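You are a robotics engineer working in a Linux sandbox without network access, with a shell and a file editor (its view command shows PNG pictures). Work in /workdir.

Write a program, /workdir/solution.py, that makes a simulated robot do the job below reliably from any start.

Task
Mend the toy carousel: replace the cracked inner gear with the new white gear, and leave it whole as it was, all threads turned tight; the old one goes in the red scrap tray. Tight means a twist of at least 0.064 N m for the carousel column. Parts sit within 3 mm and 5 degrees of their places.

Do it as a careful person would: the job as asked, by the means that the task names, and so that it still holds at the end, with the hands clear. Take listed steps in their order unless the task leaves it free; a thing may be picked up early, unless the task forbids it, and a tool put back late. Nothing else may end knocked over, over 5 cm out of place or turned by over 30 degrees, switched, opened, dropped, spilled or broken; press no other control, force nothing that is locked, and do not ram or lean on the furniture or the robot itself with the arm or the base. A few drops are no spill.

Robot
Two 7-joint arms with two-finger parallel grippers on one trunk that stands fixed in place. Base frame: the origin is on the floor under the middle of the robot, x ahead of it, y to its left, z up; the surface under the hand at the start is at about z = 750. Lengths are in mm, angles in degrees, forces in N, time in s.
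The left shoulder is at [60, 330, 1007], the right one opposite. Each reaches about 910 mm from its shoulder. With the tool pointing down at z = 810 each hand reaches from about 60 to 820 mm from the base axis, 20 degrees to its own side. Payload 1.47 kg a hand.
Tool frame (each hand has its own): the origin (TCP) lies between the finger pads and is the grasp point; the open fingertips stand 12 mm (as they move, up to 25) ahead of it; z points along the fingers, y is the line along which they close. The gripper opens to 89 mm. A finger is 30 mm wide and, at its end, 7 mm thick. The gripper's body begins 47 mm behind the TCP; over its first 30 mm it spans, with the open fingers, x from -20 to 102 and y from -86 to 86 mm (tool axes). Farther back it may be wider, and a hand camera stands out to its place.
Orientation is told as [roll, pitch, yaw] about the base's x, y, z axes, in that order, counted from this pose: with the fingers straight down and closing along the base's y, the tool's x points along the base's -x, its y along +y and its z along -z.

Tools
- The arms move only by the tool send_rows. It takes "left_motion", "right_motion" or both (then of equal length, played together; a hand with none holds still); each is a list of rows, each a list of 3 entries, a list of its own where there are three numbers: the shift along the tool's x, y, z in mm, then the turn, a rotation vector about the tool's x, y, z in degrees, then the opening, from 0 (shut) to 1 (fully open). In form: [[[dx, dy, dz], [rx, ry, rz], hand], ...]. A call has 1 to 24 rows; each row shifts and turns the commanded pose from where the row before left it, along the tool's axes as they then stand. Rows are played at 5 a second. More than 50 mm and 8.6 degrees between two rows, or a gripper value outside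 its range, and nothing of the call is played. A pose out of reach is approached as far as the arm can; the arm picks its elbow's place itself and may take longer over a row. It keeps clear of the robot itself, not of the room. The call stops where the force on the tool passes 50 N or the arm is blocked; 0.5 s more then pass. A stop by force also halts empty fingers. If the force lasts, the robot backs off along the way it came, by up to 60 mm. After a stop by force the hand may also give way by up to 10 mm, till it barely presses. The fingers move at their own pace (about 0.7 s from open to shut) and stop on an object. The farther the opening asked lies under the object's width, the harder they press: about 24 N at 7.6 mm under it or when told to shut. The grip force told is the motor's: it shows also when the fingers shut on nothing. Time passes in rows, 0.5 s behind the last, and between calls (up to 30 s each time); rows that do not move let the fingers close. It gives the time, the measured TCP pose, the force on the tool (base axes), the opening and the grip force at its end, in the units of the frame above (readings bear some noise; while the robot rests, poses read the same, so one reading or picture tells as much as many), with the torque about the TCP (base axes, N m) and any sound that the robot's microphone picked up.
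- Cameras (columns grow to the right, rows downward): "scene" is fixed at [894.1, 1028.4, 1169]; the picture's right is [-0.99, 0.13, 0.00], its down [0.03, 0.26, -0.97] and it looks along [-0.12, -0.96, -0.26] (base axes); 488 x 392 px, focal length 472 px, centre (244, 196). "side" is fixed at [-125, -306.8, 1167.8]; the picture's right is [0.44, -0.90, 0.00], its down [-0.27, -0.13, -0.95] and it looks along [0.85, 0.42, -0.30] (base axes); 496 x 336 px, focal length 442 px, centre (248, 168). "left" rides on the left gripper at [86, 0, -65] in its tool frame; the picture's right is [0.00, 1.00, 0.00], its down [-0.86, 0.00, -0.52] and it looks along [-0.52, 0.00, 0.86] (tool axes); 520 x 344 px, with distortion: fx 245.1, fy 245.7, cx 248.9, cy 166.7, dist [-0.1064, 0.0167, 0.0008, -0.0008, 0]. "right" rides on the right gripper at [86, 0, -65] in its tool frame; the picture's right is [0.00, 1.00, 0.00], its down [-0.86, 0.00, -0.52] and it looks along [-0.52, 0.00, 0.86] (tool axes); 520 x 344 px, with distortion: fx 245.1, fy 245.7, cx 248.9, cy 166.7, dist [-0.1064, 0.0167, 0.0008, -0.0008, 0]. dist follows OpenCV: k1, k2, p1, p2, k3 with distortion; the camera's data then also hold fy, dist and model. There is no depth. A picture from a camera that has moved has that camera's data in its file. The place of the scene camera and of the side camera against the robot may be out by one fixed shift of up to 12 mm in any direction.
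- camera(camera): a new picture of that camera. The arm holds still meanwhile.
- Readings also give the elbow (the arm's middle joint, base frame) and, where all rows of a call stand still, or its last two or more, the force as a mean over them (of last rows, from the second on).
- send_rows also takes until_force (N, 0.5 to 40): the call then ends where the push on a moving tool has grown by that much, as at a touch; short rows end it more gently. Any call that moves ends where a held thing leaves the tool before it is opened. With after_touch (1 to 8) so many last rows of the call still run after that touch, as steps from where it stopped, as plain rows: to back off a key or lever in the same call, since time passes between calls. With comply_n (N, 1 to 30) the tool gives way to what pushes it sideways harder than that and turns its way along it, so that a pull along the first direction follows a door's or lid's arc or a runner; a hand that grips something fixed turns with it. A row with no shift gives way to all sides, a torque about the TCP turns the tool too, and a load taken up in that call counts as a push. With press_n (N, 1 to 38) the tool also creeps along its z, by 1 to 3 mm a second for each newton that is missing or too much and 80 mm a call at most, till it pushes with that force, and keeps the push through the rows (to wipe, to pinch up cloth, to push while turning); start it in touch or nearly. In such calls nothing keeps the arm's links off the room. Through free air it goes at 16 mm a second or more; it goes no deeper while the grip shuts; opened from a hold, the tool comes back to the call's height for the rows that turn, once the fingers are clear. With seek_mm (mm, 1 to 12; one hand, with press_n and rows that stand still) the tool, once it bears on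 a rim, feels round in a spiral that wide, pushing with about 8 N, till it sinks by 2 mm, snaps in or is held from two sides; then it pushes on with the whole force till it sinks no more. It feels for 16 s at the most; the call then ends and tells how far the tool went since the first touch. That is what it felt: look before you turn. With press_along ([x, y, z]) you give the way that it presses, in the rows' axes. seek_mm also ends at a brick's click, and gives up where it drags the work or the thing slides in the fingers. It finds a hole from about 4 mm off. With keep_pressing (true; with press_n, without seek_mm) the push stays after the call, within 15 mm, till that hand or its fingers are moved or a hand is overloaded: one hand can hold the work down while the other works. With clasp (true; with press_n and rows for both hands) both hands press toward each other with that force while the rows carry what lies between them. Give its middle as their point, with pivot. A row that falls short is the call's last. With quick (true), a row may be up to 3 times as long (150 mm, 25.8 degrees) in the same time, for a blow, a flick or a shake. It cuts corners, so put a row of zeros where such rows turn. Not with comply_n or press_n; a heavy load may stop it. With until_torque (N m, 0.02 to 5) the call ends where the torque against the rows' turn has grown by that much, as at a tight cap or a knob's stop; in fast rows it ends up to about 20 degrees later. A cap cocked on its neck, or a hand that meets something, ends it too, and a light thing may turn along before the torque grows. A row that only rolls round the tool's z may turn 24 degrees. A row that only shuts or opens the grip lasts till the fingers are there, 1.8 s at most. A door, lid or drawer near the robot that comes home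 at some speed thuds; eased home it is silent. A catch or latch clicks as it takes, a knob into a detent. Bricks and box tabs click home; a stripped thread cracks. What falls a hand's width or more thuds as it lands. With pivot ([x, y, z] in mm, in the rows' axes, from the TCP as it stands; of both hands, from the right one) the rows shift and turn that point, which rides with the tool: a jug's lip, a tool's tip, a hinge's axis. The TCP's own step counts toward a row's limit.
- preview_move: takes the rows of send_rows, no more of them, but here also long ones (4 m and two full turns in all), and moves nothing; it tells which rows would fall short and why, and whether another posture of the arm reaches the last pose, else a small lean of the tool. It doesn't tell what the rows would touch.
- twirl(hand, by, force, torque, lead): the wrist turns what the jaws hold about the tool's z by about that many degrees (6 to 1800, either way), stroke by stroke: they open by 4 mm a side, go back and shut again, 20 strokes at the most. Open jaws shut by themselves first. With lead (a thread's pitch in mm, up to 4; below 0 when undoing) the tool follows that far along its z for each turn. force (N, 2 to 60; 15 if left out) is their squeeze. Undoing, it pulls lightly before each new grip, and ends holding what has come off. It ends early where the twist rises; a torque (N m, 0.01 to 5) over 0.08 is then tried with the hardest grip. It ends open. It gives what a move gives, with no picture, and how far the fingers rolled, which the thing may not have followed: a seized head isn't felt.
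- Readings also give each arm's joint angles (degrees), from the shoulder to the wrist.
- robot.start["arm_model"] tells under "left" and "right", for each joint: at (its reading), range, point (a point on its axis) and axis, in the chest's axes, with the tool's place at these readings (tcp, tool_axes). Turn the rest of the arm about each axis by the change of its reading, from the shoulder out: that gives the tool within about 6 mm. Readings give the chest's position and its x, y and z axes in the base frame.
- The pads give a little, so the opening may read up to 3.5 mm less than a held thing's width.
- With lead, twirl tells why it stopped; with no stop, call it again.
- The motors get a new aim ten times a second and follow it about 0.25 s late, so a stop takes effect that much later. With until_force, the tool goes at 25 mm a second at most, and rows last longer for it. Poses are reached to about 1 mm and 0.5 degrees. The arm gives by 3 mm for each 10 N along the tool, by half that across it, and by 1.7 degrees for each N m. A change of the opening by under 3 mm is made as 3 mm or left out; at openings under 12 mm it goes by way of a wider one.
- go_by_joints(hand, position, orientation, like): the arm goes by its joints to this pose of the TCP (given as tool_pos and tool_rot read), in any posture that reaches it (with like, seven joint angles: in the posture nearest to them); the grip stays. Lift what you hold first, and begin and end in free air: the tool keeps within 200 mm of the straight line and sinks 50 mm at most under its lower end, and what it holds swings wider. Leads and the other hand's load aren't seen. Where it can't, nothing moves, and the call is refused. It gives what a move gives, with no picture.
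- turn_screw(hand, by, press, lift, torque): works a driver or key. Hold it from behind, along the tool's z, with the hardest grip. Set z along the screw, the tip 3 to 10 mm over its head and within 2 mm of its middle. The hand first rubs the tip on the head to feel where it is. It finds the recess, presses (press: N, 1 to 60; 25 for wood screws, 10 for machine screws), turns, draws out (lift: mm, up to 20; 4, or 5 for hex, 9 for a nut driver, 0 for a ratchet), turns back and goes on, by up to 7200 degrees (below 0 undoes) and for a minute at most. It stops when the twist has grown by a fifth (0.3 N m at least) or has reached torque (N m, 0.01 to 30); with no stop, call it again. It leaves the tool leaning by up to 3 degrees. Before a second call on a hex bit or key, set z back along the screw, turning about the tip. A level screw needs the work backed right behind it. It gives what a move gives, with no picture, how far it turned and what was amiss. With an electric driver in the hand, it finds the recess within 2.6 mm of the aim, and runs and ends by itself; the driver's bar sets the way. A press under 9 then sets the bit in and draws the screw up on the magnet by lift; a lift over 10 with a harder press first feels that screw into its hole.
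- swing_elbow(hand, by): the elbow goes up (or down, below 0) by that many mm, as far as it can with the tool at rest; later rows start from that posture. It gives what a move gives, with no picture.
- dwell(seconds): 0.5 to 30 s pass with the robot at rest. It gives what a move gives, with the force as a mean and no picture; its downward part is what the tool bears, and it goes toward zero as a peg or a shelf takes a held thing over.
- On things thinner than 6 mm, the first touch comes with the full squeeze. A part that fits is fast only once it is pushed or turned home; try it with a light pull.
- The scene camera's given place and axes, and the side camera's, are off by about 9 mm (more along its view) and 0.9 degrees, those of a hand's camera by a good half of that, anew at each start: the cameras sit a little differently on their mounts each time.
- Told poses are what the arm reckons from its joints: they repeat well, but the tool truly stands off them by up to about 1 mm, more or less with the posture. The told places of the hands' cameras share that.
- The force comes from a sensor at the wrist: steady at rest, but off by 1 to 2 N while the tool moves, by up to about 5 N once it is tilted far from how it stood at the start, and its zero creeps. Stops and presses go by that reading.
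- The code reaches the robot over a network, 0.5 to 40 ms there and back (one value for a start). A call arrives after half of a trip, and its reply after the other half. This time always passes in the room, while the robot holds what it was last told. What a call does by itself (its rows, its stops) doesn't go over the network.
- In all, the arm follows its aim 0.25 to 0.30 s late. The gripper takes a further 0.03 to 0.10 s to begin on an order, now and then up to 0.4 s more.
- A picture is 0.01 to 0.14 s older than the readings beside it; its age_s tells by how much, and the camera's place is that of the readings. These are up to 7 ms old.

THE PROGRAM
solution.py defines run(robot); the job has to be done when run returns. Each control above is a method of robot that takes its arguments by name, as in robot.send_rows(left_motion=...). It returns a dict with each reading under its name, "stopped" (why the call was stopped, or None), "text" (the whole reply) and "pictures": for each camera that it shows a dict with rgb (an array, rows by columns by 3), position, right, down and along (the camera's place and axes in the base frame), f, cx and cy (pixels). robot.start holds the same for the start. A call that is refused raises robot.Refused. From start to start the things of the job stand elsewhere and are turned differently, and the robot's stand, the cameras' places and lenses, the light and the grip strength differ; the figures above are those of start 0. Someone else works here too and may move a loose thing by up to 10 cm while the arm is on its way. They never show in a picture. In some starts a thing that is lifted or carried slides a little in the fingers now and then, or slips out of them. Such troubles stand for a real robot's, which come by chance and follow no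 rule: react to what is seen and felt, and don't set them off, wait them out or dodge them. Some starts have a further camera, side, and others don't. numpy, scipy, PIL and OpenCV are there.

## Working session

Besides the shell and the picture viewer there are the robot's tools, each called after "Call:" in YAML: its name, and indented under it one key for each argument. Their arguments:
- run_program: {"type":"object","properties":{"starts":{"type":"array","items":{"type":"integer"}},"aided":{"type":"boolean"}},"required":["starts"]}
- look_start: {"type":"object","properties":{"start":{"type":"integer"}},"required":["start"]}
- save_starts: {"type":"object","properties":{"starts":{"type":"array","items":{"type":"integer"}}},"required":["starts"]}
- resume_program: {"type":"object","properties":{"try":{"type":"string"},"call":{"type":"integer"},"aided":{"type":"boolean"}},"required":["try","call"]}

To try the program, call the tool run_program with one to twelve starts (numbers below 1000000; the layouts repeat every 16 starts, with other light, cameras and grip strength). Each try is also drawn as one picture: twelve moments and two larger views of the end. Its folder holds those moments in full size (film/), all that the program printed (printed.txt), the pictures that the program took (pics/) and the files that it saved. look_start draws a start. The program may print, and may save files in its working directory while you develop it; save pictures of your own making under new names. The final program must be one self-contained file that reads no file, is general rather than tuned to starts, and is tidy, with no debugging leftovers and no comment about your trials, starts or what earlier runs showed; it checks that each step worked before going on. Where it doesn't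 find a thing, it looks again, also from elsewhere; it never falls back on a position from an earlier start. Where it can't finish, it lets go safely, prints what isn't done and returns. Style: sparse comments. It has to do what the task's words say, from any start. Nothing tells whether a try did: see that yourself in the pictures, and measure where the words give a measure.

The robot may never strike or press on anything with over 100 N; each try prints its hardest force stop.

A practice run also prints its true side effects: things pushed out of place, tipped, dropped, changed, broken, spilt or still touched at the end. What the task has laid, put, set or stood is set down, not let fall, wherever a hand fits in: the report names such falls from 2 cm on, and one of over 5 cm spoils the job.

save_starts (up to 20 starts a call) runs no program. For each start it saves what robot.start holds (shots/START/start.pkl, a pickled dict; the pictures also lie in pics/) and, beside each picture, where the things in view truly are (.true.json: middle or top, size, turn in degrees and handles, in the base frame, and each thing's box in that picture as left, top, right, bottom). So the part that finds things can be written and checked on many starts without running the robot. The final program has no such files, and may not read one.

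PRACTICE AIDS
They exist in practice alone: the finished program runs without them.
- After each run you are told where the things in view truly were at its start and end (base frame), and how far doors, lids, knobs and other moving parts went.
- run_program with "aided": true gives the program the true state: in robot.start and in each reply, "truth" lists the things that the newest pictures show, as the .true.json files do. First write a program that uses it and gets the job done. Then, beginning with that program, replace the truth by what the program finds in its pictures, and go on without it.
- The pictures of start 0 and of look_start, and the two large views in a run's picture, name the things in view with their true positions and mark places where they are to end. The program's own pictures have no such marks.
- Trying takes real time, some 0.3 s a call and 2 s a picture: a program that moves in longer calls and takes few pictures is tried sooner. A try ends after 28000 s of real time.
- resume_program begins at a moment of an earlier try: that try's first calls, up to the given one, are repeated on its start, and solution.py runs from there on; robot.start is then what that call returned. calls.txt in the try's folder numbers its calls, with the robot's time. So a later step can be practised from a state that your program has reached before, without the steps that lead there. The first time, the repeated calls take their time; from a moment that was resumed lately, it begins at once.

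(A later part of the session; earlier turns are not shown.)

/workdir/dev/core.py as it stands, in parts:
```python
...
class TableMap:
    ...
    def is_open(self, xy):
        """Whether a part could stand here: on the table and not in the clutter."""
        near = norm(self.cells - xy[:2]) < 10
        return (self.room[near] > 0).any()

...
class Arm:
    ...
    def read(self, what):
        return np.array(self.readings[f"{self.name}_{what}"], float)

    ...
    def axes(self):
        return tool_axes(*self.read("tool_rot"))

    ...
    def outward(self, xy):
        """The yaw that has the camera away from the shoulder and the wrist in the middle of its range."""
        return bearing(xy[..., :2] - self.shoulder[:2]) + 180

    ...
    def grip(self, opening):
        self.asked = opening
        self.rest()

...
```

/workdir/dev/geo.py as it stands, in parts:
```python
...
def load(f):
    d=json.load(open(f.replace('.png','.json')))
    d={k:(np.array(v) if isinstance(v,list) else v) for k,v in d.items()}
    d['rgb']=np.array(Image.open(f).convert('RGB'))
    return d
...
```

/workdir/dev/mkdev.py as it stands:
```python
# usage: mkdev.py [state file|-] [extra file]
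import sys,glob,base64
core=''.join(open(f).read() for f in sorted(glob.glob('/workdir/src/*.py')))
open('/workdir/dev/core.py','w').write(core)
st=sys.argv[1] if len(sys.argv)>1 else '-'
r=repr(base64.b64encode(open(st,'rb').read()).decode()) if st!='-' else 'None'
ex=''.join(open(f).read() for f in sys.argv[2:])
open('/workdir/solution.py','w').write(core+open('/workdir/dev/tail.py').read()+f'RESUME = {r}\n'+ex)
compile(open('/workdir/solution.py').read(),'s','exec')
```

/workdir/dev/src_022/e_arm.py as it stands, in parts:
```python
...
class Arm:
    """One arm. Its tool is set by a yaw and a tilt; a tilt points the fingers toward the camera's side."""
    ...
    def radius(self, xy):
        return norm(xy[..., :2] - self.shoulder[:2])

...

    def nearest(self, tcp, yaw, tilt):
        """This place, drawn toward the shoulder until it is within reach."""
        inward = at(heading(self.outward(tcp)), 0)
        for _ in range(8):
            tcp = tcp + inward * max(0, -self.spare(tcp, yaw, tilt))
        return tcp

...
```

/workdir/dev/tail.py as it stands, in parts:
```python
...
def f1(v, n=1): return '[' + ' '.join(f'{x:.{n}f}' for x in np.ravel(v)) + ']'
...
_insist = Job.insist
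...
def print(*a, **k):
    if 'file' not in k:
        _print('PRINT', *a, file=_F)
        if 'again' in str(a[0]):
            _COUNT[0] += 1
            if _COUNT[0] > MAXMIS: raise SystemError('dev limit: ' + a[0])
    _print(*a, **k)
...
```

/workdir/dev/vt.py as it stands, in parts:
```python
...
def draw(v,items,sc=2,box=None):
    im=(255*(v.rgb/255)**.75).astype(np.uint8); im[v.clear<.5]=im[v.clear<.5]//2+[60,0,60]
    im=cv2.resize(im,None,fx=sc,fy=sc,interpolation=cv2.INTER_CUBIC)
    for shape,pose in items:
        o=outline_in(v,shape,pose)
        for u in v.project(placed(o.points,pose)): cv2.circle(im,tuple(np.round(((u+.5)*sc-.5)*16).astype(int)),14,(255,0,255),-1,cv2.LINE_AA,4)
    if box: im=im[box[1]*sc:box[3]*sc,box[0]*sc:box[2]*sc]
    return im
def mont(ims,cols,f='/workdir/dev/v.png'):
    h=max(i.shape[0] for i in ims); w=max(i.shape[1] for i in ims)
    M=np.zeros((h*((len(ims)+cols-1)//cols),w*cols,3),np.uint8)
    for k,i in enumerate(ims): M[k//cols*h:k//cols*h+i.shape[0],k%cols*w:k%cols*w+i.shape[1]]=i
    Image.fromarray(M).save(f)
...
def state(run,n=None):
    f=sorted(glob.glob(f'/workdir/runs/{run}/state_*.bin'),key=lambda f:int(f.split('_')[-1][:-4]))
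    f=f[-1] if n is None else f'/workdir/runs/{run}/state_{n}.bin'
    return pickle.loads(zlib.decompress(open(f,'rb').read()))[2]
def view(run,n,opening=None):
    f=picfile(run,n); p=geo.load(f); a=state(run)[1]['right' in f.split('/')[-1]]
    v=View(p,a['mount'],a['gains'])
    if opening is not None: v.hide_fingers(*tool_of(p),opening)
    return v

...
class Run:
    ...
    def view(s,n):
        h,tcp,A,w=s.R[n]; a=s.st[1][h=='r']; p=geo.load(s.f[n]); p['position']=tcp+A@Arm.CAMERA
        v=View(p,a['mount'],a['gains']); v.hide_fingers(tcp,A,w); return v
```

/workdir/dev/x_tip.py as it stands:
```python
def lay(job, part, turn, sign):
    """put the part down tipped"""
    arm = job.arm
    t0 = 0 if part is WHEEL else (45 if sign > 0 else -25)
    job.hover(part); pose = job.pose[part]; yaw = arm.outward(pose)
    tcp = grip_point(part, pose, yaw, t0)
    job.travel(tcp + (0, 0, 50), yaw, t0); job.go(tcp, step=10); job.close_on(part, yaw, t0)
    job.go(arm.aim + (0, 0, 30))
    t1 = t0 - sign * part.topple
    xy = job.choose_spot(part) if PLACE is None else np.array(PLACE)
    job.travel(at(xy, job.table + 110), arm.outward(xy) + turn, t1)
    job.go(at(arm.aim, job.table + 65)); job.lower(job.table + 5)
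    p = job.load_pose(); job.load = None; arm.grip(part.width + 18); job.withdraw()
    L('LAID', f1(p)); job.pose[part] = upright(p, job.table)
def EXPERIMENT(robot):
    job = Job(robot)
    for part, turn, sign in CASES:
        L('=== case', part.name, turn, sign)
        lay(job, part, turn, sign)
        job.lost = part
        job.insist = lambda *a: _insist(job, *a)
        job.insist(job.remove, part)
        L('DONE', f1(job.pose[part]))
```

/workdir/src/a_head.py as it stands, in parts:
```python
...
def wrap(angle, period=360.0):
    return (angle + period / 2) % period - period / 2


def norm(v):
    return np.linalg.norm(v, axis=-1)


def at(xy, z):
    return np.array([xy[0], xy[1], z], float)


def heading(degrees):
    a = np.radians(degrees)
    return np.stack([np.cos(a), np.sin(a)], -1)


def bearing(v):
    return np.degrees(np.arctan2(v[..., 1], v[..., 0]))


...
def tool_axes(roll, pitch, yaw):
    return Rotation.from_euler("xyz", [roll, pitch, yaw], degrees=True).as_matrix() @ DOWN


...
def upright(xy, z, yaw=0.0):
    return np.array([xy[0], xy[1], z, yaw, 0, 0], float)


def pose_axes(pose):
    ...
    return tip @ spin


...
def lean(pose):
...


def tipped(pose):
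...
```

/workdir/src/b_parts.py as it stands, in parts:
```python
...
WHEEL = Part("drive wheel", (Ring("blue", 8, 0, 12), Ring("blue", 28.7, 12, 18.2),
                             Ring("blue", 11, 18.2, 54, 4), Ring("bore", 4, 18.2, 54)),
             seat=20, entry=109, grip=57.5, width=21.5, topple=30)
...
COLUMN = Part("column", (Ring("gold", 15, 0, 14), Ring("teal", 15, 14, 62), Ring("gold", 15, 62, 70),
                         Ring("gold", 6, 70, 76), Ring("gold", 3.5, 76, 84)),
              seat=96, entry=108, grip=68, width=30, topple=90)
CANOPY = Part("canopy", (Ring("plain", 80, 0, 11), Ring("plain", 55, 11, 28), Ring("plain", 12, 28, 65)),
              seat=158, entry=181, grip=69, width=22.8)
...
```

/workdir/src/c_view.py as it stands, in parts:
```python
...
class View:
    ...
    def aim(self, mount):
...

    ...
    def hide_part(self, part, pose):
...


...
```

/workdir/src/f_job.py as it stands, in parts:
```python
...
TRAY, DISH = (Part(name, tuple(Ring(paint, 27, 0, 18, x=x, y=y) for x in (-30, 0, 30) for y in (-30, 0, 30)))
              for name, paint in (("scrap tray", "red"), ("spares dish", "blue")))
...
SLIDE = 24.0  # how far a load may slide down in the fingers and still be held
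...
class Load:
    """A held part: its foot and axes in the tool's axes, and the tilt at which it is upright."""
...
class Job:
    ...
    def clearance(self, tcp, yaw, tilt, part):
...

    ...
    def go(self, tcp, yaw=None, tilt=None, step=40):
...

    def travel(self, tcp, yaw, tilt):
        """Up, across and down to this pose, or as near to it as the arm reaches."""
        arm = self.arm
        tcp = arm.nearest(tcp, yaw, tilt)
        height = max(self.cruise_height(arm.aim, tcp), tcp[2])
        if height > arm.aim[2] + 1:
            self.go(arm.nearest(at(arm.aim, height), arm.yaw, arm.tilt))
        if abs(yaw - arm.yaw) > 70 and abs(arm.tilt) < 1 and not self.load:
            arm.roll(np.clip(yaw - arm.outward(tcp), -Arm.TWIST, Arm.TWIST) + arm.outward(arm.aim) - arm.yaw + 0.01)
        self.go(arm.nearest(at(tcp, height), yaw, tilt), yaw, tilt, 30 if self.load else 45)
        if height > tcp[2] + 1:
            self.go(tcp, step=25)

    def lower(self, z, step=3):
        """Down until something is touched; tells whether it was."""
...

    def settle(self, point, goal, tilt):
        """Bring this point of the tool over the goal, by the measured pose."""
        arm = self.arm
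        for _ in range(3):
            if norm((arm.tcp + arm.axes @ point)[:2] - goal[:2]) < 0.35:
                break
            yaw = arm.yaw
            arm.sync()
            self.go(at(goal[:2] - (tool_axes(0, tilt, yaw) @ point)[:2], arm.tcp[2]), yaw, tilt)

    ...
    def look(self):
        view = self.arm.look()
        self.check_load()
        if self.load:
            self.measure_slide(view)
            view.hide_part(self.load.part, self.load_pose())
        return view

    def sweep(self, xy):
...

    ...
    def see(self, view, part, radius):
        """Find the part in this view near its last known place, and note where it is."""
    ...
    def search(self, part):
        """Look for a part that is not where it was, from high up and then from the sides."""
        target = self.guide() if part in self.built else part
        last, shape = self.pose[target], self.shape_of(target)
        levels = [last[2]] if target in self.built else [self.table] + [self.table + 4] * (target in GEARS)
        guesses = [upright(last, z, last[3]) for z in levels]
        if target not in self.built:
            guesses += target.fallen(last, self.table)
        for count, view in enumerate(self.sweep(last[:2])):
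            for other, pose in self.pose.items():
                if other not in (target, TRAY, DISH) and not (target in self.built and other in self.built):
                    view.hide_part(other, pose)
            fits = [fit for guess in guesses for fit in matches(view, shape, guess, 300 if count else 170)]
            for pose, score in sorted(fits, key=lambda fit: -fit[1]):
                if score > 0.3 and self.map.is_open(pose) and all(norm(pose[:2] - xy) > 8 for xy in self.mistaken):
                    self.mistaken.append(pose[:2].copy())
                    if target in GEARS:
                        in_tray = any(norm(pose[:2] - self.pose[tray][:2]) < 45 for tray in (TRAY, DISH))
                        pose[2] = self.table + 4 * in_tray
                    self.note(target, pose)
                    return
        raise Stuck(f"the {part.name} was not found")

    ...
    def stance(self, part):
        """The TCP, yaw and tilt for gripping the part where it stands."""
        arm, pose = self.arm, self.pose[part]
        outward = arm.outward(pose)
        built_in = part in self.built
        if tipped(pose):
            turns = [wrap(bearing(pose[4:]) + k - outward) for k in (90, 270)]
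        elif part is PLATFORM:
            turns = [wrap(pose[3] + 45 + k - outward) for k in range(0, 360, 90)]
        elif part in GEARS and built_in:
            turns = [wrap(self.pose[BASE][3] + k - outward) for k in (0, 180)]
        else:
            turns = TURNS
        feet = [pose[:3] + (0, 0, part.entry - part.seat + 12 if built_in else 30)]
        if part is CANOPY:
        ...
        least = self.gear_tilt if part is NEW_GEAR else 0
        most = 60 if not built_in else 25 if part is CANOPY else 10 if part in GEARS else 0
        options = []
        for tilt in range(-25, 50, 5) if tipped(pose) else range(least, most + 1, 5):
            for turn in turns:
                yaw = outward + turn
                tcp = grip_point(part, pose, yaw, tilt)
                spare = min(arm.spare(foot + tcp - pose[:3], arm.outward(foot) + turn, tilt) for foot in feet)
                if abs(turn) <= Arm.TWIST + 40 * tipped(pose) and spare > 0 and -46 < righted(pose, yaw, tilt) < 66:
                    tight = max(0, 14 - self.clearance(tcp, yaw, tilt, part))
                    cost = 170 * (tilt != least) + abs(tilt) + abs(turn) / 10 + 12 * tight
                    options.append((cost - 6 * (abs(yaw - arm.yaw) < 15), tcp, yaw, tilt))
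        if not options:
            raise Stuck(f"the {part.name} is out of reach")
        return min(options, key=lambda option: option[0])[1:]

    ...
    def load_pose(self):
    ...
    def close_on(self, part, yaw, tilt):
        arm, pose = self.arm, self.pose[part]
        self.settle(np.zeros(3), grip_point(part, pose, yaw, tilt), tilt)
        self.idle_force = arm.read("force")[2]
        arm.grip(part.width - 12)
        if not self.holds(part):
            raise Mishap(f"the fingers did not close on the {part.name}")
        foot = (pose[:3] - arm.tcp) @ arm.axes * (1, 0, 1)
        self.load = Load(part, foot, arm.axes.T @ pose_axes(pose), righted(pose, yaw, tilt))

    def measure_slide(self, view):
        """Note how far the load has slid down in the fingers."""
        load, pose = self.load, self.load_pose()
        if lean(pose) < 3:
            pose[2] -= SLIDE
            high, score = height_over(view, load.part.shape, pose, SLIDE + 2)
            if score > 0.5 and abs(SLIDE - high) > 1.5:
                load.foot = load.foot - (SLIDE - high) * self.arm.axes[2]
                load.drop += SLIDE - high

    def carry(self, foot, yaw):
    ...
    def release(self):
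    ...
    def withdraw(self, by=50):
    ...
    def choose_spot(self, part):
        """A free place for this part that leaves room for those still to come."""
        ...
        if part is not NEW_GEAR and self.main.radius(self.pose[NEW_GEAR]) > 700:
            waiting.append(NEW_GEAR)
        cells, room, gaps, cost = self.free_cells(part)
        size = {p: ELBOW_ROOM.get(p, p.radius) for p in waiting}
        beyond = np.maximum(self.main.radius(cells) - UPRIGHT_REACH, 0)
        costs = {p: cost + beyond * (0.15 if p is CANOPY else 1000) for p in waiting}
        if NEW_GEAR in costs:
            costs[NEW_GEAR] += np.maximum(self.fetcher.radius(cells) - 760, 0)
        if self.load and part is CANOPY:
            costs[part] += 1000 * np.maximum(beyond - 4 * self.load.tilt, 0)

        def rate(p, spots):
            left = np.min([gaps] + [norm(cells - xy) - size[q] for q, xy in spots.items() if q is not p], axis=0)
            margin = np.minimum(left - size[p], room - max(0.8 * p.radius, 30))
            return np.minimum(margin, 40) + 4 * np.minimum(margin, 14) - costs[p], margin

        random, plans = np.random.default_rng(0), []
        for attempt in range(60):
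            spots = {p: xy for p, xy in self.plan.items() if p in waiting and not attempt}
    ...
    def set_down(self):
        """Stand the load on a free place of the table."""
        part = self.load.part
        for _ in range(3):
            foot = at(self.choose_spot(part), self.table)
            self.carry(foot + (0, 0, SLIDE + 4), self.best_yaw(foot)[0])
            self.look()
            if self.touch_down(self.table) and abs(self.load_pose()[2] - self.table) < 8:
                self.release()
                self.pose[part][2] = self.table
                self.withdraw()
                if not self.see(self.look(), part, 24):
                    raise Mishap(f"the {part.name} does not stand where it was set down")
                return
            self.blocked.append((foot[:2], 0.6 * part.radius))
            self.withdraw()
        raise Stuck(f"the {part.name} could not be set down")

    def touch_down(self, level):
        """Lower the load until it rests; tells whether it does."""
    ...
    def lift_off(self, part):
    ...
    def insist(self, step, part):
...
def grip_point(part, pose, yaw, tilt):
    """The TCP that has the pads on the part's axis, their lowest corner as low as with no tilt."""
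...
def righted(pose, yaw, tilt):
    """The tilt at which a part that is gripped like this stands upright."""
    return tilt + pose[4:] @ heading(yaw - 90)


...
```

```bash
cd /workdir; python - <<'E'
import re
L=open('runs/023_start49/log.txt').read().split('\n')
out=[];best=None
for l in L:
    if 'matches' in l:
        for m in re.finditer(r'(\[.*?\]) (\S+)',l):
            if best is None: best=[]
            best.append((float(m[2]),m[1]))
        continue
    if best: out.append('M '+str(sorted(best)[::-1][:4])); best=None
    if l.startswith(('===','LAID','DONE','PRINT','   see','   INHAND')) or 'STOP' in l and 'TOUCH' not in l or 'short' in l: out.append(l[:200])
print('\n'.join(out[:70]))
E
tail -50 runs/023_start49/log.txt | grep '^#' | cut -c1-150 | tail -22
```

```text
=== case drive wheel 0 1
   see drive wheel True [526.9 714.7 748.5 71.7] moved 0.3 ERR [-1.1 -0.3] true [528.0, 715.0, 777.0] yaw -18.0 tilt 0
LAID [482.4 678.5 754.5 71.4 -19.3 23.1]
M [(0.89, '[485 682 754]'), (0.87, '[485 682 754]'), (0.86, '[484 682 754]'), (0.84, '[490 688 750]')]
   see drive wheel True [483.8 680.6 754.7 0.0] moved 1.8 ERR [-10.2 -10.4] true [494.0, 691.0, 778.0] yaw -24.0 tilt 33
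   see drive wheel True [484.1 680.8 755.0 0.0] moved 0.4 ERR [-9.9 -10.2] true [494.0, 691.0, 778.0] yaw -24.0 tilt 33
   see drive wheel True [484.3 681.6 755.3 0.0] moved 0.8 ERR [-9.7 -9.4] true [494.0, 691.0, 778.0] yaw -24.0 tilt 33
   INHAND drive wheel true-model(tool) [0.1 -0.5 0.1] tilt 3 model lean 1.1
   INHAND drive wheel true-model(tool) [4.3 0.1 -7.8] tilt 3 model lean 1.1
   see drive wheel True [676.7 35.7 750.1 -73.3] moved 1.4 ERR [-0.3 0.7] true [677.0, 35.0, 777.0] yaw -94.0 tilt 0
DONE [676.7 35.7 750.1 -73.3 0.0 0.0]
=== case drive wheel 60 -1
   see drive wheel True [675.9 36.0 749.6 -73.3] moved 0.9 ERR [-1.1 1.0] true [677.0, 35.0, 777.0] yaw -94.0 tilt 0
LAID [703.3 51.3 754.3 -13.1 17.3 -24.4]
M [(0.95, '[702 51 754]'), (0.94, '[702 51 754]'), (0.91, '[703 52 754]'), (0.81, '[692 39 754]')]
   see drive wheel True [701.2 52.0 754.0 0.0] moved 1.5 ERR [10.2 9.0] true [691.0, 43.0, 778.0] yaw -36.0 tilt 33
   see drive wheel True [701.3 51.6 754.2 0.0] moved 0.4 ERR [10.3 8.6] true [691.0, 43.0, 778.0] yaw -36.0 tilt 33
   see drive wheel True [701.7 51.1 754.0 0.0] moved 0.7 ERR [10.7 8.1] true [691.0, 43.0, 778.0] yaw -36.0 tilt 33
   INHAND drive wheel true-model(tool) [-0.6 0.3 -1.0] tilt 3 model lean 0.4
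   see drive wheel True [343.7 581.8 750.4 5.8] moved 2.5 ERR [-0.3 1.8] true [344.0, 580.0, 777.0] yaw -25.0 tilt 0
DONE [343.7 581.8 750.4 5.8 0.0 0.0]
=== case column 0 1
   see column True [375.1 482.8 749.4 128.6] moved 0.2 ERR [-0.9 -0.2] true [376.0, 483.0, 792.0] yaw 39.0 tilt 0
LAID [301.5 443.9 781.4 127.7 -38.5 81.4]
M [(0.54, '[296 442 765]'), (0.52, '[428 421 750]'), (0.52, '[428 421 750]'), (0.48, '[429 427 750]')]
   see column True [293.6 441.6 764.5 0.0] moved 2.5 ERR [-38.4 -20.4] true [332.0, 462.0, 765.0] yaw 119.0 tilt 90
   see column True [293.7 441.4 764.1 0.0] moved 0.3 ERR [-38.3 -20.6] true [332.0, 462.0, 765.0] yaw 119.0 tilt 90
   see column True [294.2 441.3 764.6 0.0] moved 0.5 ERR [-37.8 -20.7] true [332.0, 462.0, 765.0] yaw 119.0 tilt 90
#438 t602 l13  p[352.2 466.9 852.4] r[0.5 61.6 -154.2] F[0.4 -2.0 -2.6] T[0.260 -0.210 0.260] w29.5 f27.7  left hand out of reach, approached as far as the arm can: row 13 (row 13: joint 4 at its end 
#439 t602 l1  p[352.2 467.2 852.3] r[0.3 61.6 -154.4] F[0.5 -2.0 -2.7] T[0.260 -0.200 0.260] w29.5 f27.4  left hand out of reach, approached as far as the arm can: row 1 (row 1: the arm would meet the
PRINT the hand did not get where it was sent (out of reach); trying again
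#440 t603 l1  p[352.1 467.5 856.1] r[0.3 61.6 -154.3] F[0.2 -1.9 -2.9] T[0.270 -0.250 0.240] w29.5 f28.2  left hand out of reach, approached as far as the arm can: row 1 (row 1: the arm would meet the
PRINT the hand did not get where it was sent (out of reach); trying again
#441 t604 l1  p[352.1 467.5 856.0] r[0.3 61.6 -154.4] F[0.2 -1.9 -2.8] T[0.260 -0.240 0.240] w29.5 f28.1  left hand out of reach, approached as far as the arm can: row 1 (row 1: the arm would meet the
PRINT the hand did not get where it was sent (out of reach); trying again
#442 t605 l1  p[352.1 467.5 856.0] r[0.3 61.6 -154.4] F[0.3 -1.8 -2.8] T[0.250 -0.230 0.230] w29.5 f27.5  left hand out of reach, approached as far as the arm can: row 1 (row 1: the arm would meet the
PRINT the hand did not get where it was sent (out of reach); trying again
#443 t605 l1  p[352.1 467.5 856.0] r[0.3 61.6 -154.4] F[0.4 -1.7 -2.8] T[0.250 -0.230 0.230] w29.5 f27.9  left hand out of reach, approached as far as the arm can: row 1 (row 1: the arm would meet the
PRINT the hand did not get where it was sent (out of reach); trying again
#426 t583 l1  p[346.7 470.6 830.1] r[0.3 -24.9 -151.2] F[-0.2 0.4 1.1] T[-0.020 -0.070 0.040] w50.8 f0.1  
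#427 pic left
#428 t584 l1  p[346.7 470.6 830.2] r[0.3 -24.9 -151.2] F[0.0 0.3 1.0] T[-0.010 -0.040 0.030] w50.8 f0.1  
#429 t587 l11 until_force=4 p[346.9 470.7 780.9] r[-0.2 -25.0 -151.0] F[0.0 0.4 1.0] T[-0.010 -0.050 0.030] w50.8 f0.2  
#430 t587 l1  p[346.9 470.7 781.1] r[-0.2 -25.0 -151.0] F[-0.2 0.4 0.9] T[-0.010 -0.070 0.040] w50.8 f0.0  
#431 pic left
#432 t588 l1  p[347.7 471.4 781.0] r[0.3 -24.9 -150.7] F[-0.5 0.3 0.9] T[-0.010 -0.110 0.050] w50.8 f0.0  
#433 t589 l1  p[347.6 471.5 781.0] r[-0.2 -25.0 -151.0] F[-0.3 0.4 0.6] T[-0.040 -0.070 0.040] w50.8 f0.1  
#434 t590 l1  p[347.7 471.4 781.0] r[-0.2 -25.0 -151.0] F[-0.3 0.6 0.6] T[-0.050 -0.070 0.050] w50.8 f0.0  
#435 t591 l1  p[347.8 470.9 781.0] r[-0.2 -25.0 -150.5] F[-0.1 0.7 0.7] T[-0.040 -0.020 0.040] w29.5 f27.8  
#436 t592 l3  p[347.6 470.6 805.5] r[0.4 -25.2 -150.9] F[-0.2 0.4 0.1] T[-0.030 -0.070 0.040] w29.5 f27.6  
#437 t598 l2  p[347.2 471.1 852.0] r[-0.1 -25.3 -150.5] F[-0.3 0.6 0.1] T[-0.040 -0.060 0.050] w29.5 f27.7  
#438 t602 l13  p[352.2 466.9 852.4] r[0.5 61.6 -154.2] F[0.4 -2.0 -2.6] T[0.260 -0.210 0.260] w29.5 f27.7  left hand out of reach, approached as far a
#439 t602 l1  p[352.2 467.2 852.3] r[0.3 61.6 -154.4] F[0.5 -2.0 -2.7] T[0.260 -0.200 0.260] w29.5 f27.4  left hand out of reach, approached as far as
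#440 t603 l1  p[352.1 467.5 856.1] r[0.3 61.6 -154.3] F[0.2 -1.9 -2.9] T[0.270 -0.250 0.240] w29.5 f28.2  left hand out of reach, approached as far as
#441 t604 l1  p[352.1 467.5 856.0] r[0.3 61.6 -154.4] F[0.2 -1.9 -2.8] T[0.260 -0.240 0.240] w29.5 f28.1  left hand out of reach, approached as far as
#442 t605 l1  p[352.1 467.5 856.0] r[0.3 61.6 -154.4] F[0.3 -1.8 -2.8] T[0.250 -0.230 0.230] w29.5 f27.5  left hand out of reach, approached as far as
#443 t605 l1  p[352.1 467.5 856.0] r[0.3 61.6 -154.4] F[0.4 -1.7 -2.8] T[0.250 -0.230 0.230] w29.5 f27.9  left hand out of reach, approached as far as
```

```bash
cd /workdir; awk '/=== case drive wheel 0 1/,/=== case drive wheel 60/' runs/023_start49/log.txt | grep -v "spot\|matches" | tail -32 | cut -c1-150; python - <<'E'
import sys; sys.path.insert(0,'dev')
from vt import *
import shutil
shutil.copy('runs/022_start49/state_294.bin','runs/023_start49/state_294.bin')
r=Run('023_start49'); ns=list(r.R); print(ns)
mont([draw(r.view(n),[],sc=1) for n in (ns[4],ns[5],ns[6],ns[7],ns[-4],ns[-1])],3)
E
```

```text
> set_down
#333 t404 l1  p[500.7 697.5 840.8] r[-0.2 0.0 -132.1] F[0.1 -0.4 0.1] T[0.080 0.010 0.000] w20.3 f27.4  
#334 t406 l5  p[521.9 710.7 841.3] r[0.0 30.2 -140.3] F[-0.1 -1.4 -0.8] T[0.220 -0.020 0.080] w20.3 f28.0  
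#335 t407 l1  p[522.2 710.7 834.2] r[0.0 30.1 -140.2] F[0.4 -1.5 -0.7] T[0.210 0.030 0.110] w20.3 f27.9  
#336 t407 l1  p[522.1 710.9 834.4] r[0.0 30.1 -140.2] F[0.1 -1.3 -0.7] T[0.200 -0.010 0.090] w20.3 f27.7  
#337 pic left
   INHAND drive wheel true-model(tool) [0.1 -0.5 0.1] tilt 3 model lean 1.1
   drop 9.8 match 0.72
#338 t411 l12 until_force=3 p[521.4 711.0 807.2] r[0.0 30.2 -140.2] F[-0.1 -1.2 -0.1] T[0.220 -0.070 0.080] w20.3 f27.9 STOP TOUCH as was asked; the c
#339 t411 l1  p[521.1 710.1 831.6] r[0.0 29.6 -140.7] F[0.1 -1.1 -1.1] T[0.190 -0.020 0.080] w20.3 f27.8  
#340 t412 l1  p[521.4 710.9 857.6] r[0.1 29.7 -140.2] F[0.3 -0.9 -0.9] T[0.160 0.010 0.080] w20.3 f27.5  
#341 t415 l2  p[521.6 711.2 931.9] r[0.1 29.7 -140.2] F[-0.2 -1.0 -0.5] T[0.150 -0.030 0.060] w20.3 f28.1  
#342 t422 l24  p[670.2 36.9 932.5] r[0.0 29.9 154.4] F[0.3 -0.6 -0.6] T[0.090 0.040 0.040] w20.3 f27.8  
#343 t424 l4  p[672.1 37.0 844.5] r[0.1 29.9 154.4] F[0.5 -0.4 -0.4] T[0.060 0.080 0.010] w20.3 f27.8  
#344 t424 l1  p[671.9 37.1 844.3] r[0.0 29.9 154.4] F[0.5 -0.5 -0.6] T[0.070 0.060 0.020] w20.3 f27.7  
#345 pic left
  other rear wheels
  other radio car
  other front wheels
  other drive stick
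  other remote control
   INHAND drive wheel true-model(tool) [4.3 0.1 -7.8] tilt 3 model lean 1.1
   drop -1.5 match 0.77
#346 t428 l15 until_force=3 p[672.2 37.2 807.3] r[0.0 29.9 154.4] F[0.3 -0.2 0.4] T[0.060 0.030 0.020] w20.3 f27.6 STOP TOUCH as was asked; the comman
#347 t429 l1  p[672.2 37.2 807.3] r[0.0 29.9 154.4] F[0.4 -0.5 0.1] T[0.070 0.060 0.020] w39.6 f0.1  
#348 t430 l1  p[671.8 37.8 832.2] r[-0.1 30.2 154.4] F[0.4 -0.4 0.0] T[0.050 0.060 0.010] w39.6 f0.1  
#349 t431 l1  p[670.9 37.3 856.6] r[-0.1 30.1 154.3] F[0.4 -0.4 -0.4] T[0.040 0.040 0.010] w39.6 f0.0  
#350 t432 l1  p[671.5 37.6 856.8] r[-0.1 30.2 154.4] F[0.5 -0.7 -0.2] T[0.100 0.060 0.030] w39.6 f0.1  
#351 pic left
   see drive wheel True [676.7 35.7 750.1 -73.3] moved 1.4 ERR [-0.3 0.7] true [677.0, 35.0, 777.0] yaw -94.0 tilt 0
DONE [676.7 35.7 750.1 -73.3 0.0 0.0]
=== case drive wheel 60 -1
[300, 318, 321, 324, 328, 337, 345, 351, 354, 370, 373, 376, 380, 389, 395, 399, 418, 422, 427, 431]
```

View /workdir/dev/v.png

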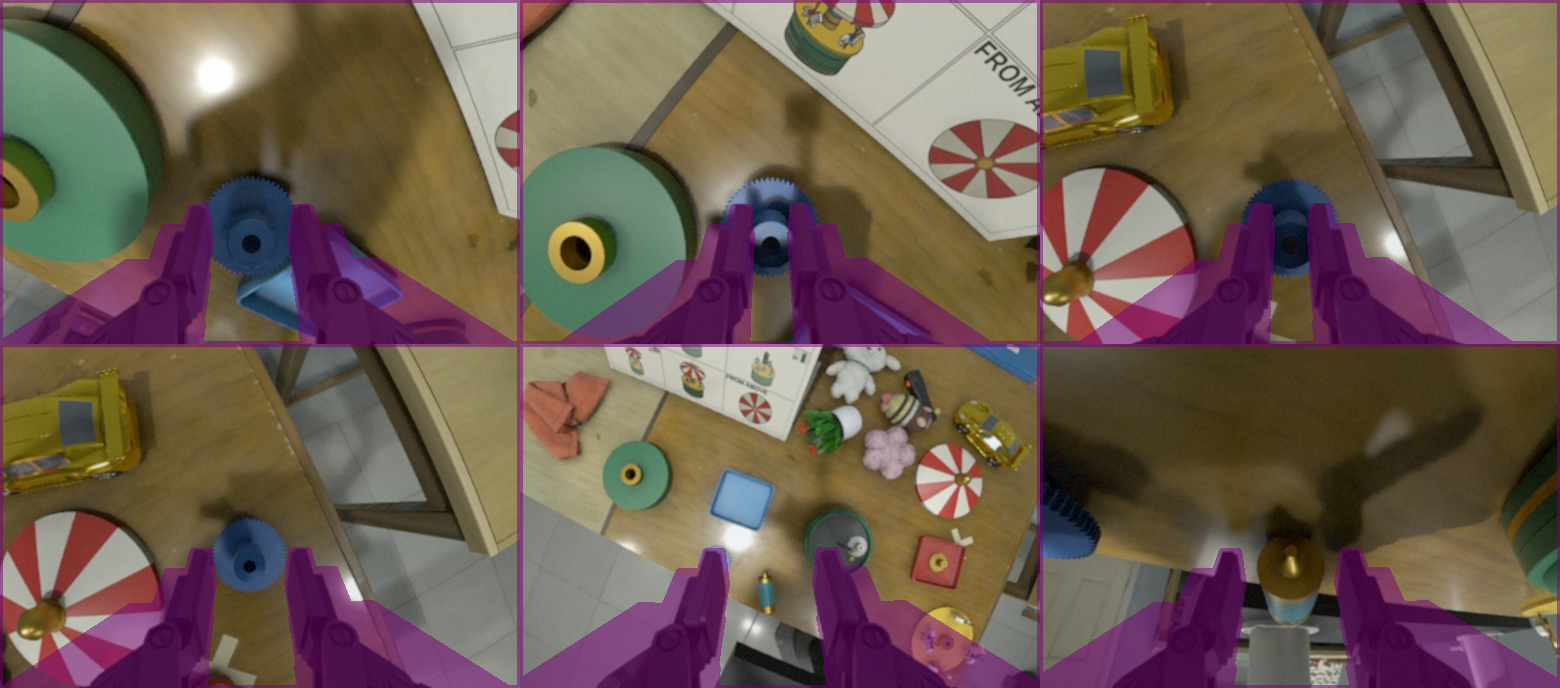

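```bash
cd /workdir; cat > dev/ed.py <<'E'
def edit(p,pairs):
    s=open(p).read()
    for a,b in pairs:
        assert s.count(a)==1,(s.count(a),a); s=s.replace(a,b)
    open(p,'w').write(s)
E
cat > dev/sumx.py <<'E'
import re,sys
L=open(sys.argv[1]+'/log.txt').read().split('\n')
out=[];best=None
for l in L:
    if 'matches' in l:
        for m in re.finditer(r'(\[.*?\]) (\S+)',l):
            if best is None: best=[]
            best.append((float(m[2]),m[1]))
        continue
    if best: out.append('M '+str(sorted(best)[::-1][:4])); best=None
    if l.startswith(('===','LAID','DONE','PRINT','   INHAND')) or l.startswith('   see') and 'False' in l or 'STOP' in l and 'TOUCH' not in l or 'out of reach' in l: out.append(l[:170])
print('\n'.join(out[:int(sys.argv[2]) if len(sys.argv)>2 else 60]))
E
PYTHONPATH=dev python - <<'E'
from ed import edit
edit('src/f_job.py',[
('''        if lean(pose) < 3:
            pose[2] -= SLIDE''','''        if lean(pose) < 3 and (load.tilt < 12 or load.part is CANOPY):
            pose[2] -= SLIDE'''),
('''        for _ in range(3):
            foot = at(self.choose_spot(part), self.table)''','''        for leeway in (8, 8, SLIDE):
            foot = at(self.choose_spot(part), self.table)'''),
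("abs(self.load_pose()[2] - self.table) < 8:","abs(self.load_pose()[2] - self.table) < leeway:"),
('''        if self.load and part is CANOPY:
            costs[part] += 1000 * np.maximum(beyond - 4 * self.load.tilt, 0)
''','''        if self.load:
            costs[part] += 1000 * np.maximum(beyond - 4 * self.load.tilt * (part is CANOPY), 0)
            costs[part] += 1000 * self.arm.cramped(cells, self.load.tilt)
'''),
('''                if abs(turn) <= Arm.TWIST + 40 * tipped(pose) and spare > 0 and -46 < righted(pose, yaw, tilt) < 66:
                    tight = max(0, 14 - self.clearance(tcp, yaw, tilt, part))
''','''                if abs(turn) <= Arm.TWIST + 40 * tipped(pose) and spare > 0 and -46 < righted(pose, yaw, tilt) < 66:
                    tight = max(0, 14 - self.clearance(tcp, yaw, tilt, part)) + arm.cramped(tcp, tilt)
'''),
('''            for other, pose in self.pose.items():
                if other not in (target, TRAY, DISH) and not (target in self.built and other in self.built):
                    view.hide_part(other, pose)
''','''            for other in others:
                view.hide_part(other, self.pose[other])
'''),
('''        for count, view in enumerate(self.sweep(last[:2])):
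''','''        others = [other for other in self.pose
                  if other not in (target, TRAY, DISH) and not (target in self.built and other in self.built)]
        for count, view in enumerate(self.sweep(last[:2])):
'''),
('''                if score > 0.3 and self.map.is_open(pose) and all(norm(pose[:2] - xy) > 8 for xy in self.mistaken):
''','''                taken = [(xy, 8) for xy in self.mistaken] + [(self.pose[p][:2], p.radius + 6) for p in others]
                if score > 0.3 and self.map.is_open(pose) and all(norm(pose[:2] - xy) > size for xy, size in taken):
'''),
])
edit('src/e_arm.py',[('''    def nearest(self, tcp''','''    def cramped(self, xy, tilt):
        """By how much this place is too near the shoulder for a tilted hand."""
        return np.maximum(280 + 4 * max(tilt, 0) - self.radius(xy), 0)

    def nearest(self, tcp''')])
E
cat > dev/x_c.py <<'E'
PLACE = None
CASES = [(COLUMN, 0, 1), (COLUMN, 80, 1), (COLUMN, 0, -1), (COLUMN, -50, -1), (WHEEL, 90, 1)]
E
sed -i 's/    xy = job.choose_spot(part) if PLACE/    job.load.tilt = t1; xy = job.choose_spot(part) if PLACE/' dev/x_tip.py
python dev/mkdev.py runs/022_start49/state_294.bin dev/x_tip.py dev/x_c.py
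```

```text
(no output)
```

Call:
resume_program:
  try: "022_start49"
  call: 294
  aided: true

```text
start 49: the program ran to its end; ended at 379 s after 30 calls; force stops 0; side effects: none; picture: runs/024_start49/film.png
truly, at the start (base frame, mm): carousel base middle [479.0, 370.0, 804.0], turned -72.0 degrees; white gear middle [476.0, 582.0, 766.0], turned -85.0 degrees; carousel cover middle [479.0, 370.0, 799.0], turned -72.0 degrees; horse platform middle [479.0, 370.0, 855.0], turned -72.0 degrees; striped canopy middle [479.0, 370.0, 941.0], turned -72.0 degrees; carousel column middle [479.0, 370.0, 888.0], turned -72.0 degrees; scrap tray top [532.0, 147.0, 754.0], turned -79.0 degrees; blue spares dish middle [476.0, 582.0, 759.0], turned -85.0 degrees; red scrap tray middle [532.0, 147.0, 759.0], turned -79.0 degrees; artificial plant middle [683.0, 484.0, 781.0], turned -129.0 degrees; plush flower middle [692.0, 351.0, 768.0]
truly, at the end (base frame, mm): carousel base middle [479.0, 370.0, 804.0], turned -73.0 degrees; white gear middle [490.0, 335.0, 782.0], turned -143.0 degrees; blue drive wheel middle [528.0, 715.0, 777.0], turned -18.0 degrees; carousel cover middle [382.0, 731.0, 771.0], turned 18.0 degrees; horse platform middle [382.0, 50.0, 781.0], turned -87.0 degrees; striped canopy middle [704.0, 195.0, 782.0], turned -90.0 degrees; carousel column middle [346.0, 464.0, 765.0], turned 119.0 degrees; cracked inner gear middle [533.0, 147.0, 766.0], turned -22.0 degrees; scrap tray top [532.0, 147.0, 754.0], turned -79.0 degrees; blue spares dish middle [477.0, 583.0, 759.0], turned -85.0 degrees; artificial plant middle [683.0, 484.0, 781.0], turned -129.0 degrees; plush flower middle [692.0, 351.0, 768.0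]; red scrap tray middle [532.0, 147.0, 759.0], turned -79.0 degrees; carousel leaflet middle [719.0, 766.0, 883.0], turned -90.0 degrees; striped plush pig middle [784.0, 349.0, 776.0]
truly, parts that move: drive stick turns from 0 (shut) to 25 (open) degrees: -0 at the start, -0 to -0 on the way, -0 at the end
the hand did not get where it was sent (out of reach); trying again
the hand did not get where it was sent (out of reach); trying again
the hand did not get where it was sent (out of reach); trying again
the hand did not get where it was sent (out of reach); trying again
^^^^^^^^^^^^^^^^^^^^^^^^^^^
SystemError: dev limit: the hand did not get where it was sent (out of reach); trying again
```

```bash
cd /workdir; python dev/sumx.py runs/024_start49; tail -3 runs/024_start49/log.txt
```

```text
=== case column 0 1
LAID [310.6 451.7 779.5 128.1 -38.9 80.6]
#316 t372 l8  p[373.3 482.9 858.8] r[0.1 -44.7 -154.2] F[-1.6 0.7 0.5] T[-0.050 -0.220 0.160] w47.5 f0.0  left hand out of reach, approached as far as the arm can: row 1 
PRINT the hand did not get where it was sent (out of reach); trying again
#318 t374 l1  p[370.9 481.4 866.7] r[0.0 -44.6 -154.1] F[-1.4 0.5 1.3] T[0.010 -0.250 0.130] w65.5 f0.1  left hand out of reach, approached as far as the arm can: row 1 (
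PRINT the hand did not get where it was sent (out of reach); trying again
#320 t376 l1  p[369.7 481.4 873.6] r[-0.2 -44.1 -154.0] F[-1.3 0.6 1.1] T[-0.020 -0.230 0.120] w83.5 f0.0  left hand out of reach, approached as far as the arm can: row 1
PRINT the hand did not get where it was sent (out of reach); trying again
#322 t378 l1  p[368.0 480.3 881.3] r[0.3 -43.5 -154.3] F[-1.2 0.7 0.7] T[-0.050 -0.200 0.140] w88.4 f0.1  left hand out of reach, approached as far as the arm can: row 1 
PRINT the hand did not get where it was sent (out of reach); trying again
#324 t379 l1  p[368.2 480.3 882.1] r[0.3 -43.6 -154.3] F[-1.4 0.7 1.1] T[-0.040 -0.240 0.140] w88.4 f0.1  left hand out of reach, approached as far as the arm can: row 1 
PRINT the hand did not get where it was sent (out of reach); trying again
SystemError: dev limit: the hand did not get where it was sent (out of reach); trying again
                           ^^^^^^^^^^^^^^^^^^^^^^^^^^^^^^^^^^^^^^^
SystemError: dev limit: the hand did not get where it was sent (out of reach); trying again
```

```bash
cd /workdir; grep '^#31[0-9]' runs/024_start49/log.txt | cut -c1-420 | sed 's/F\[.*\] w/w/'; grep -n "out of reach" runs/024_start49/calls.txt | head -2 | cut -c1-400
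```

```text
#310 t365 l13  p[373.3 482.3 859.7] r[0.2 -44.7 -154.3] w29.5 f27.8  
#311 t366 l2  p[373.9 482.8 815.3] r[-0.3 -45.2 -153.9] w29.5 f27.9  
#312 t369 l21 until_force=3 p[374.8 483.1 789.0] r[-0.1 -44.9 -153.9] w29.5 f27.4 STOP TOUCH as was asked; the commanded pose now lies on the  
#313 t370 l1  p[374.7 482.9 789.1] r[0.1 -45.0 -154.0] w47.5 f0.0  
#314 t371 l1  p[373.6 483.3 813.9] r[0.0 -45.3 -153.9] w47.5 f0.1  
#315 t371 l1  p[374.1 483.4 839.5] r[0.0 -45.2 -153.9] w47.5 f0.0  
#316 t372 l8  p[373.3 482.9 858.8] r[0.1 -44.7 -154.2] w47.5 f0.0  left hand out of reach, approached as far as the arm can: row 1 (row 1: joint 5, 6, 7 at its end (1 is at the shoulder); short by 19.0 mm and 0.0 degrees)
#317 t374 l1  p[372.9 482.6 858.7] r[0.1 -44.8 -154.1] w65.5 f0.0  
#318 t374 l1  p[370.9 481.4 866.7] r[0.0 -44.6 -154.1] w65.5 f0.1  left hand out of reach, approached as far as the arm can: row 1 (row 1: joint 5, 6, 7 at its end (1 is at the shoulder); short by 18.0 mm and 0.0 degrees)
#319 t375 l1  p[371.8 482.0 867.0] r[0.0 -44.6 -154.1] w83.5 f0.1  
```

```bash
cd /workdir; PYTHONPATH=dev python - <<'E'
from ed import edit
edit('src/f_job.py',[
('''        if height > arm.aim[2] + 1:
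            self.go(arm.nearest(at(arm.aim, height), arm.yaw, arm.tilt))
''','''        # the wrist cannot tilt inward while it is high up
        first_tilt, last_tilt = max(arm.tilt, 0), max(tilt, 0)
        if height > arm.aim[2] + 1:
            self.go(arm.nearest(at(arm.aim, height), arm.yaw, first_tilt), tilt=first_tilt)
'''),
('''        self.go(arm.nearest(at(tcp, height), yaw, tilt), yaw, tilt, 30 if self.load else 45)
        if height > tcp[2] + 1:
            self.go(tcp, step=25)
''','''        self.go(arm.nearest(at(tcp, height), yaw, last_tilt), yaw, last_tilt, 30 if self.load else 45)
        if height > tcp[2] + 1 or tilt < 0:
            self.go(tcp, tilt=tilt, step=25)
'''),
("turns = [wrap(bearing(pose[4:]) + k - outward) for k in (90, 270)]","turns = [np.clip(wrap(bearing(pose[4:]) + k - outward), -165, 165) for k in (90, 270)]"),
("if abs(turn) <= Arm.TWIST + 40 * tipped(pose) and spare > 0 and -46 < righted(pose, yaw, tilt) < 66:",
 "if (abs(turn) <= Arm.TWIST or tipped(pose)) and spare > 0 and -1 < righted(pose, yaw, tilt) < 66:"),
('''        self.load = Load(part, foot, arm.axes.T @ pose_axes(pose), righted(pose, yaw, tilt))
''','''        tilt = righted(pose, yaw, tilt)
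        self.load = Load(part, foot, tool_axes(0, tilt, yaw - pose[3]).T, tilt)
'''),
("return tilt + pose[4:] @ heading(yaw - 90)","return tilt + lean(pose) * np.sign(pose[4:] @ heading(yaw - 90))"),
])
E
cat > dev/x_tip.py <<'E'
def lay(job, part, turn, r):
    """put the part down tipped"""
    arm = job.arm
    t0, t1 = (0, 30) if part is WHEEL else (-25, 65)
    if part is COLUMN: t0, t1 = 65, -25
    job.lift_off(part)
    if job.load.tilt != t0:
        job.load.tilt0 = job.load.tilt
        xy = np.array(PLACE); job.carry(at(xy, job.table + 28), arm.outward(xy)); job.touch_down(job.table); job.release(); job.pose[part][2] = job.table; job.withdraw()
        job.see(job.look(), part, 24); pose = job.pose[part]; yaw = arm.outward(pose)
        tcp = grip_point(part, pose, yaw, t0); arm.asked = part.width + 20
        job.travel(tcp + (0, 0, 50), yaw, t0); job.go(tcp, step=10); job.close_on(part, yaw, t0)
        job.go(arm.aim + (0, 0, 30))
    xy = np.array(PLACE)
    job.travel(at(xy, job.table + 90), arm.outward(xy) + turn, t1)
    job.go(at(arm.aim, job.table + 65)); job.lower(job.table + 5)
    p = job.load_pose(); job.load = None; arm.grip(part.width + 18); job.withdraw()
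    L('LAID', f1(p)); job.pose[part] = upright(p, job.table)
def EXPERIMENT(robot):
    job = Job(robot)
    for part, turn, sign in CASES:
        L('=== case', part.name, turn, sign)
        lay(job, part, turn, sign)
        job.lost = part
        job.insist = lambda *a: _insist(job, *a)
        job.insist(job.remove, part)
        L('DONE', f1(job.pose[part]))
E
python - <<'E'
import sys; sys.path.insert(0,'/workdir/dev')
from vt import *
for run,n in (('022_start50',304),('022_start49',294),('022_start62',300)):
    s=state(run,n)[0]; print(run,{k[1]:np.round(v[:2]).astype(int).tolist() for k,v in s['pose'].items()})
E
```

```text
022_start50 {'canopy': [824, 403], 'base': [657, 107], 'cracked gear': [607, -80], 'drive wheel': [504, -179], 'cover': [728, 268], 'platform': [416, -60], 'column': [617, 228], 'scrap tray': [608, -81], 'spares dish': [874, 252], 'white gear': [632, 78]}
022_start49 {'canopy': [704, 195], 'base': [478, 371], 'cracked gear': [532, 148], 'drive wheel': [527, 715], 'cover': [382, 731], 'platform': [382, 51], 'column': [375, 483], 'scrap tray': [531, 148], 'spares dish': [476, 584], 'white gear': [490, 336]}
022_start62 {'canopy': [789, 95], 'base': [628, 159], 'cracked gear': [557, -43], 'drive wheel': [461, 38], 'cover': [717, 295], 'platform': [388, -81], 'column': [684, -1], 'scrap tray': [558, -45], 'spares dish': [863, 265], 'white gear': [594, 153]}
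```

```bash
cd /workdir; cat > dev/x_c.py <<'E'
PLACE = (505, 700)
CASES = [(COLUMN, 0, 1), (COLUMN, 80, 1), (COLUMN, 160, -1), (COLUMN, -120, -1)]
E
python dev/mkdev.py runs/022_start49/state_343.bin dev/x_tip.py dev/x_c.py
```

```text
(no output)
```

Call:
resume_program:
  try: "022_start49"
  call: 343
  aided: true

```text
start 49: the program ran to its end; ended at 892 s after 144 calls; force stops 0; side effects: carousel cover is still touched; picture: runs/025_start49/film.png
truly, at the start (base frame, mm): carousel base middle [479.0, 370.0, 804.0], turned -72.0 degrees; white gear middle [476.0, 582.0, 766.0], turned -85.0 degrees; carousel cover middle [479.0, 370.0, 799.0], turned -72.0 degrees; horse platform middle [479.0, 370.0, 855.0], turned -72.0 degrees; striped canopy middle [479.0, 370.0, 941.0], turned -72.0 degrees; carousel column middle [479.0, 370.0, 888.0], turned -72.0 degrees; scrap tray top [532.0, 147.0, 754.0], turned -79.0 degrees; blue spares dish middle [476.0, 582.0, 759.0], turned -85.0 degrees; red scrap tray middle [532.0, 147.0, 759.0], turned -79.0 degrees; artificial plant middle [683.0, 484.0, 781.0], turned -129.0 degrees; plush flower middle [692.0, 351.0, 768.0]
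truly, at the end (base frame, mm): carousel base middle [479.0, 370.0, 804.0], turned -73.0 degrees; white gear middle [490.0, 335.0, 782.0], turned -143.0 degrees; blue drive wheel middle [479.0, 371.0, 797.0], turned -67.0 degrees; carousel cover middle [479.0, 372.0, 799.0], turned -72.0 degrees; horse platform middle [382.0, 50.0, 781.0], turned -87.0 degrees; striped canopy middle [704.0, 195.0, 782.0], turned -90.0 degrees; carousel column middle [486.0, 685.0, 765.0], turned 130.0 degrees; cracked inner gear middle [533.0, 147.0, 766.0], turned -22.0 degrees; scrap tray top [532.0, 147.0, 754.0], turned -79.0 degrees; plush flower middle [692.0, 351.0, 768.0]; red scrap tray middle [532.0, 147.0, 759.0], turned -79.0 degrees; artificial plant middle [683.0, 484.0, 781.0], turned -129.0 degrees; blue spares dish middle [476.0, 582.0, 759.0], turned -85.0 degrees; striped plush pig middle [784.0, 349.0, 776.0]; drive stick middle [812.0, 296.0, 787.0], turned to -0.0 degrees (shut 0.0, open 25.0); remote control middle [841.0, 329.0, 761.0], turned -136.0 degrees
truly, parts that move: drive stick turns from 0 (shut) to 25 (open) degrees: -0 at the start, -0 to -0 on the way, -0 at the end
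the column could not be approached; trying again
the column could not be approached; trying again
the hand did not get where it was sent (out of reach); trying again
the hand did not get where it was sent (out of reach); trying again
^^^^^^^^^^^^^^^^^^^^^^^^^^^
SystemError: dev limit: the hand did not get where it was sent (out of reach); trying again
```

```bash
cd /workdir; python dev/sumx.py runs/025_start49; tail -3 runs/025_start49/log.txt
```

```text
=== case column 0 1
LAID [453.0 657.5 768.9 142.5 -57.3 69.7]
M [(0.57, '[416 552 750]'), (0.5, '[453 660 765]'), (0.49, '[454 659 765]'), (0.45, '[477 515 750]')]
   see column False [416.2 551.7 750.0 0.0] moved 0.0 ERR [-69.8 -133.3] true [486.0, 685.0, 765.0] yaw 130.0 tilt 90
M [(0.45, '[454 649 750]'), (0.4, '[531 468 765]'), (0.4, '[514 404 765]'), (0.4, '[508 466 765]')]
   see column False [453.8 648.6 750.0 0.0] moved 0.0 ERR [-32.2 -36.4] true [486.0, 685.0, 765.0] yaw 130.0 tilt 90
M [(0.5, '[454 659 765]'), (0.5, '[451 662 765]'), (0.45, '[454 659 765]'), (0.39, '[454 659 765]')]
   see column False [451.1 662.2 765.0 0.0] moved 0.0 ERR [-34.9 -22.8] true [486.0, 685.0, 765.0] yaw 130.0 tilt 90
M [(0.53, '[454 660 765]'), (0.53, '[453 660 765]'), (0.48, '[416 555 750]'), (0.46, '[454 659 765]')]
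   see column False [415.6 554.9 750.0 0.0] moved 0.0 ERR [-70.4 -130.1] true [486.0, 685.0, 765.0] yaw 130.0 tilt 90
M [(0.43, '[506 500 750]'), (0.39, '[454 659 765]'), (0.39, '[454 658 765]'), (0.37, '[530 474 765]')]
   see column False [506.4 499.8 750.0 0.0] moved 0.0 ERR [20.4 -185.2] true [486.0, 685.0, 765.0] yaw 130.0 tilt 90
M [(0.49, '[453 659 765]'), (0.49, '[450 663 765]'), (0.45, '[553 427 750]'), (0.44, '[622 536 750]')]
PRINT the column could not be approached; trying again
   see column False [552.6 426.7 750.0 0.0] moved 0.0 ERR [66.6 -258.3] true [486.0, 685.0, 765.0] yaw 130.0 tilt 90
M [(0.81, '[548 374 750]'), (0.5, '[557 319 765]'), (0.45, '[714 254 765]'), (0.45, '[711 249 765]')]
   see column False [557.1 319.5 765.0 0.0] moved 0.0 ERR [71.1 -365.5] true [486.0, 685.0, 765.0] yaw 130.0 tilt 90
M [(0.86, '[501 307 750]'), (0.61, '[536 307 765]'), (0.61, '[504 292 765]'), (0.6, '[543 339 750]')]
   see column False [535.9 307.3 765.0 0.0] moved 0.0 ERR [49.9 -377.7] true [486.0, 685.0, 765.0] yaw 130.0 tilt 90
M [(0.99, '[493 305 750]'), (0.66, '[526 317 750]'), (0.61, '[550 325 765]'), (0.61, '[533 306 765]')]
   see column False [550.3 325.3 765.0 0.0] moved 0.0 ERR [64.3 -359.7] true [486.0, 685.0, 765.0] yaw 130.0 tilt 90
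M [(0.97, '[508 309 750]'), (0.83, '[539 333 750]'), (0.64, '[532 305 765]'), (0.6, '[544 316 765]')]
   see column False [543.6 315.7 765.0 0.0] moved 0.0 ERR [57.6 -369.3] true [486.0, 685.0, 765.0] yaw 130.0 tilt 90
M [(1.0, '[507 308 750]'), (0.94, '[543 342 750]'), (0.63, '[524 300 765]'), (0.62, '[524 300 765]')]
PRINT the column could not be approached; trying again
   see column False [524.0 299.6 765.0 0.0] moved 0.0 ERR [38.0 -385.4] true [486.0, 685.0, 765.0] yaw 130.0 tilt 90
M [(0.96, '[504 306 750]'), (0.93, '[489 305 750]'), (0.64, '[501 292 765]'), (0.6, '[548 323 765]')]
PRINT the hand did not get where it was sent (out of reach); trying again
PRINT the hand did not get where it was sent (out of reach); trying again
PRINT the hand did not get where it was sent (out of reach); trying again
SystemError: dev limit: the hand did not get where it was sent (out of reach); trying again
                           ^^^^^^^^^^^^^^^^^^^^^^^^^^^^^^^^^^^^^^^
SystemError: dev limit: the hand did not get where it was sent (out of reach); trying again
```

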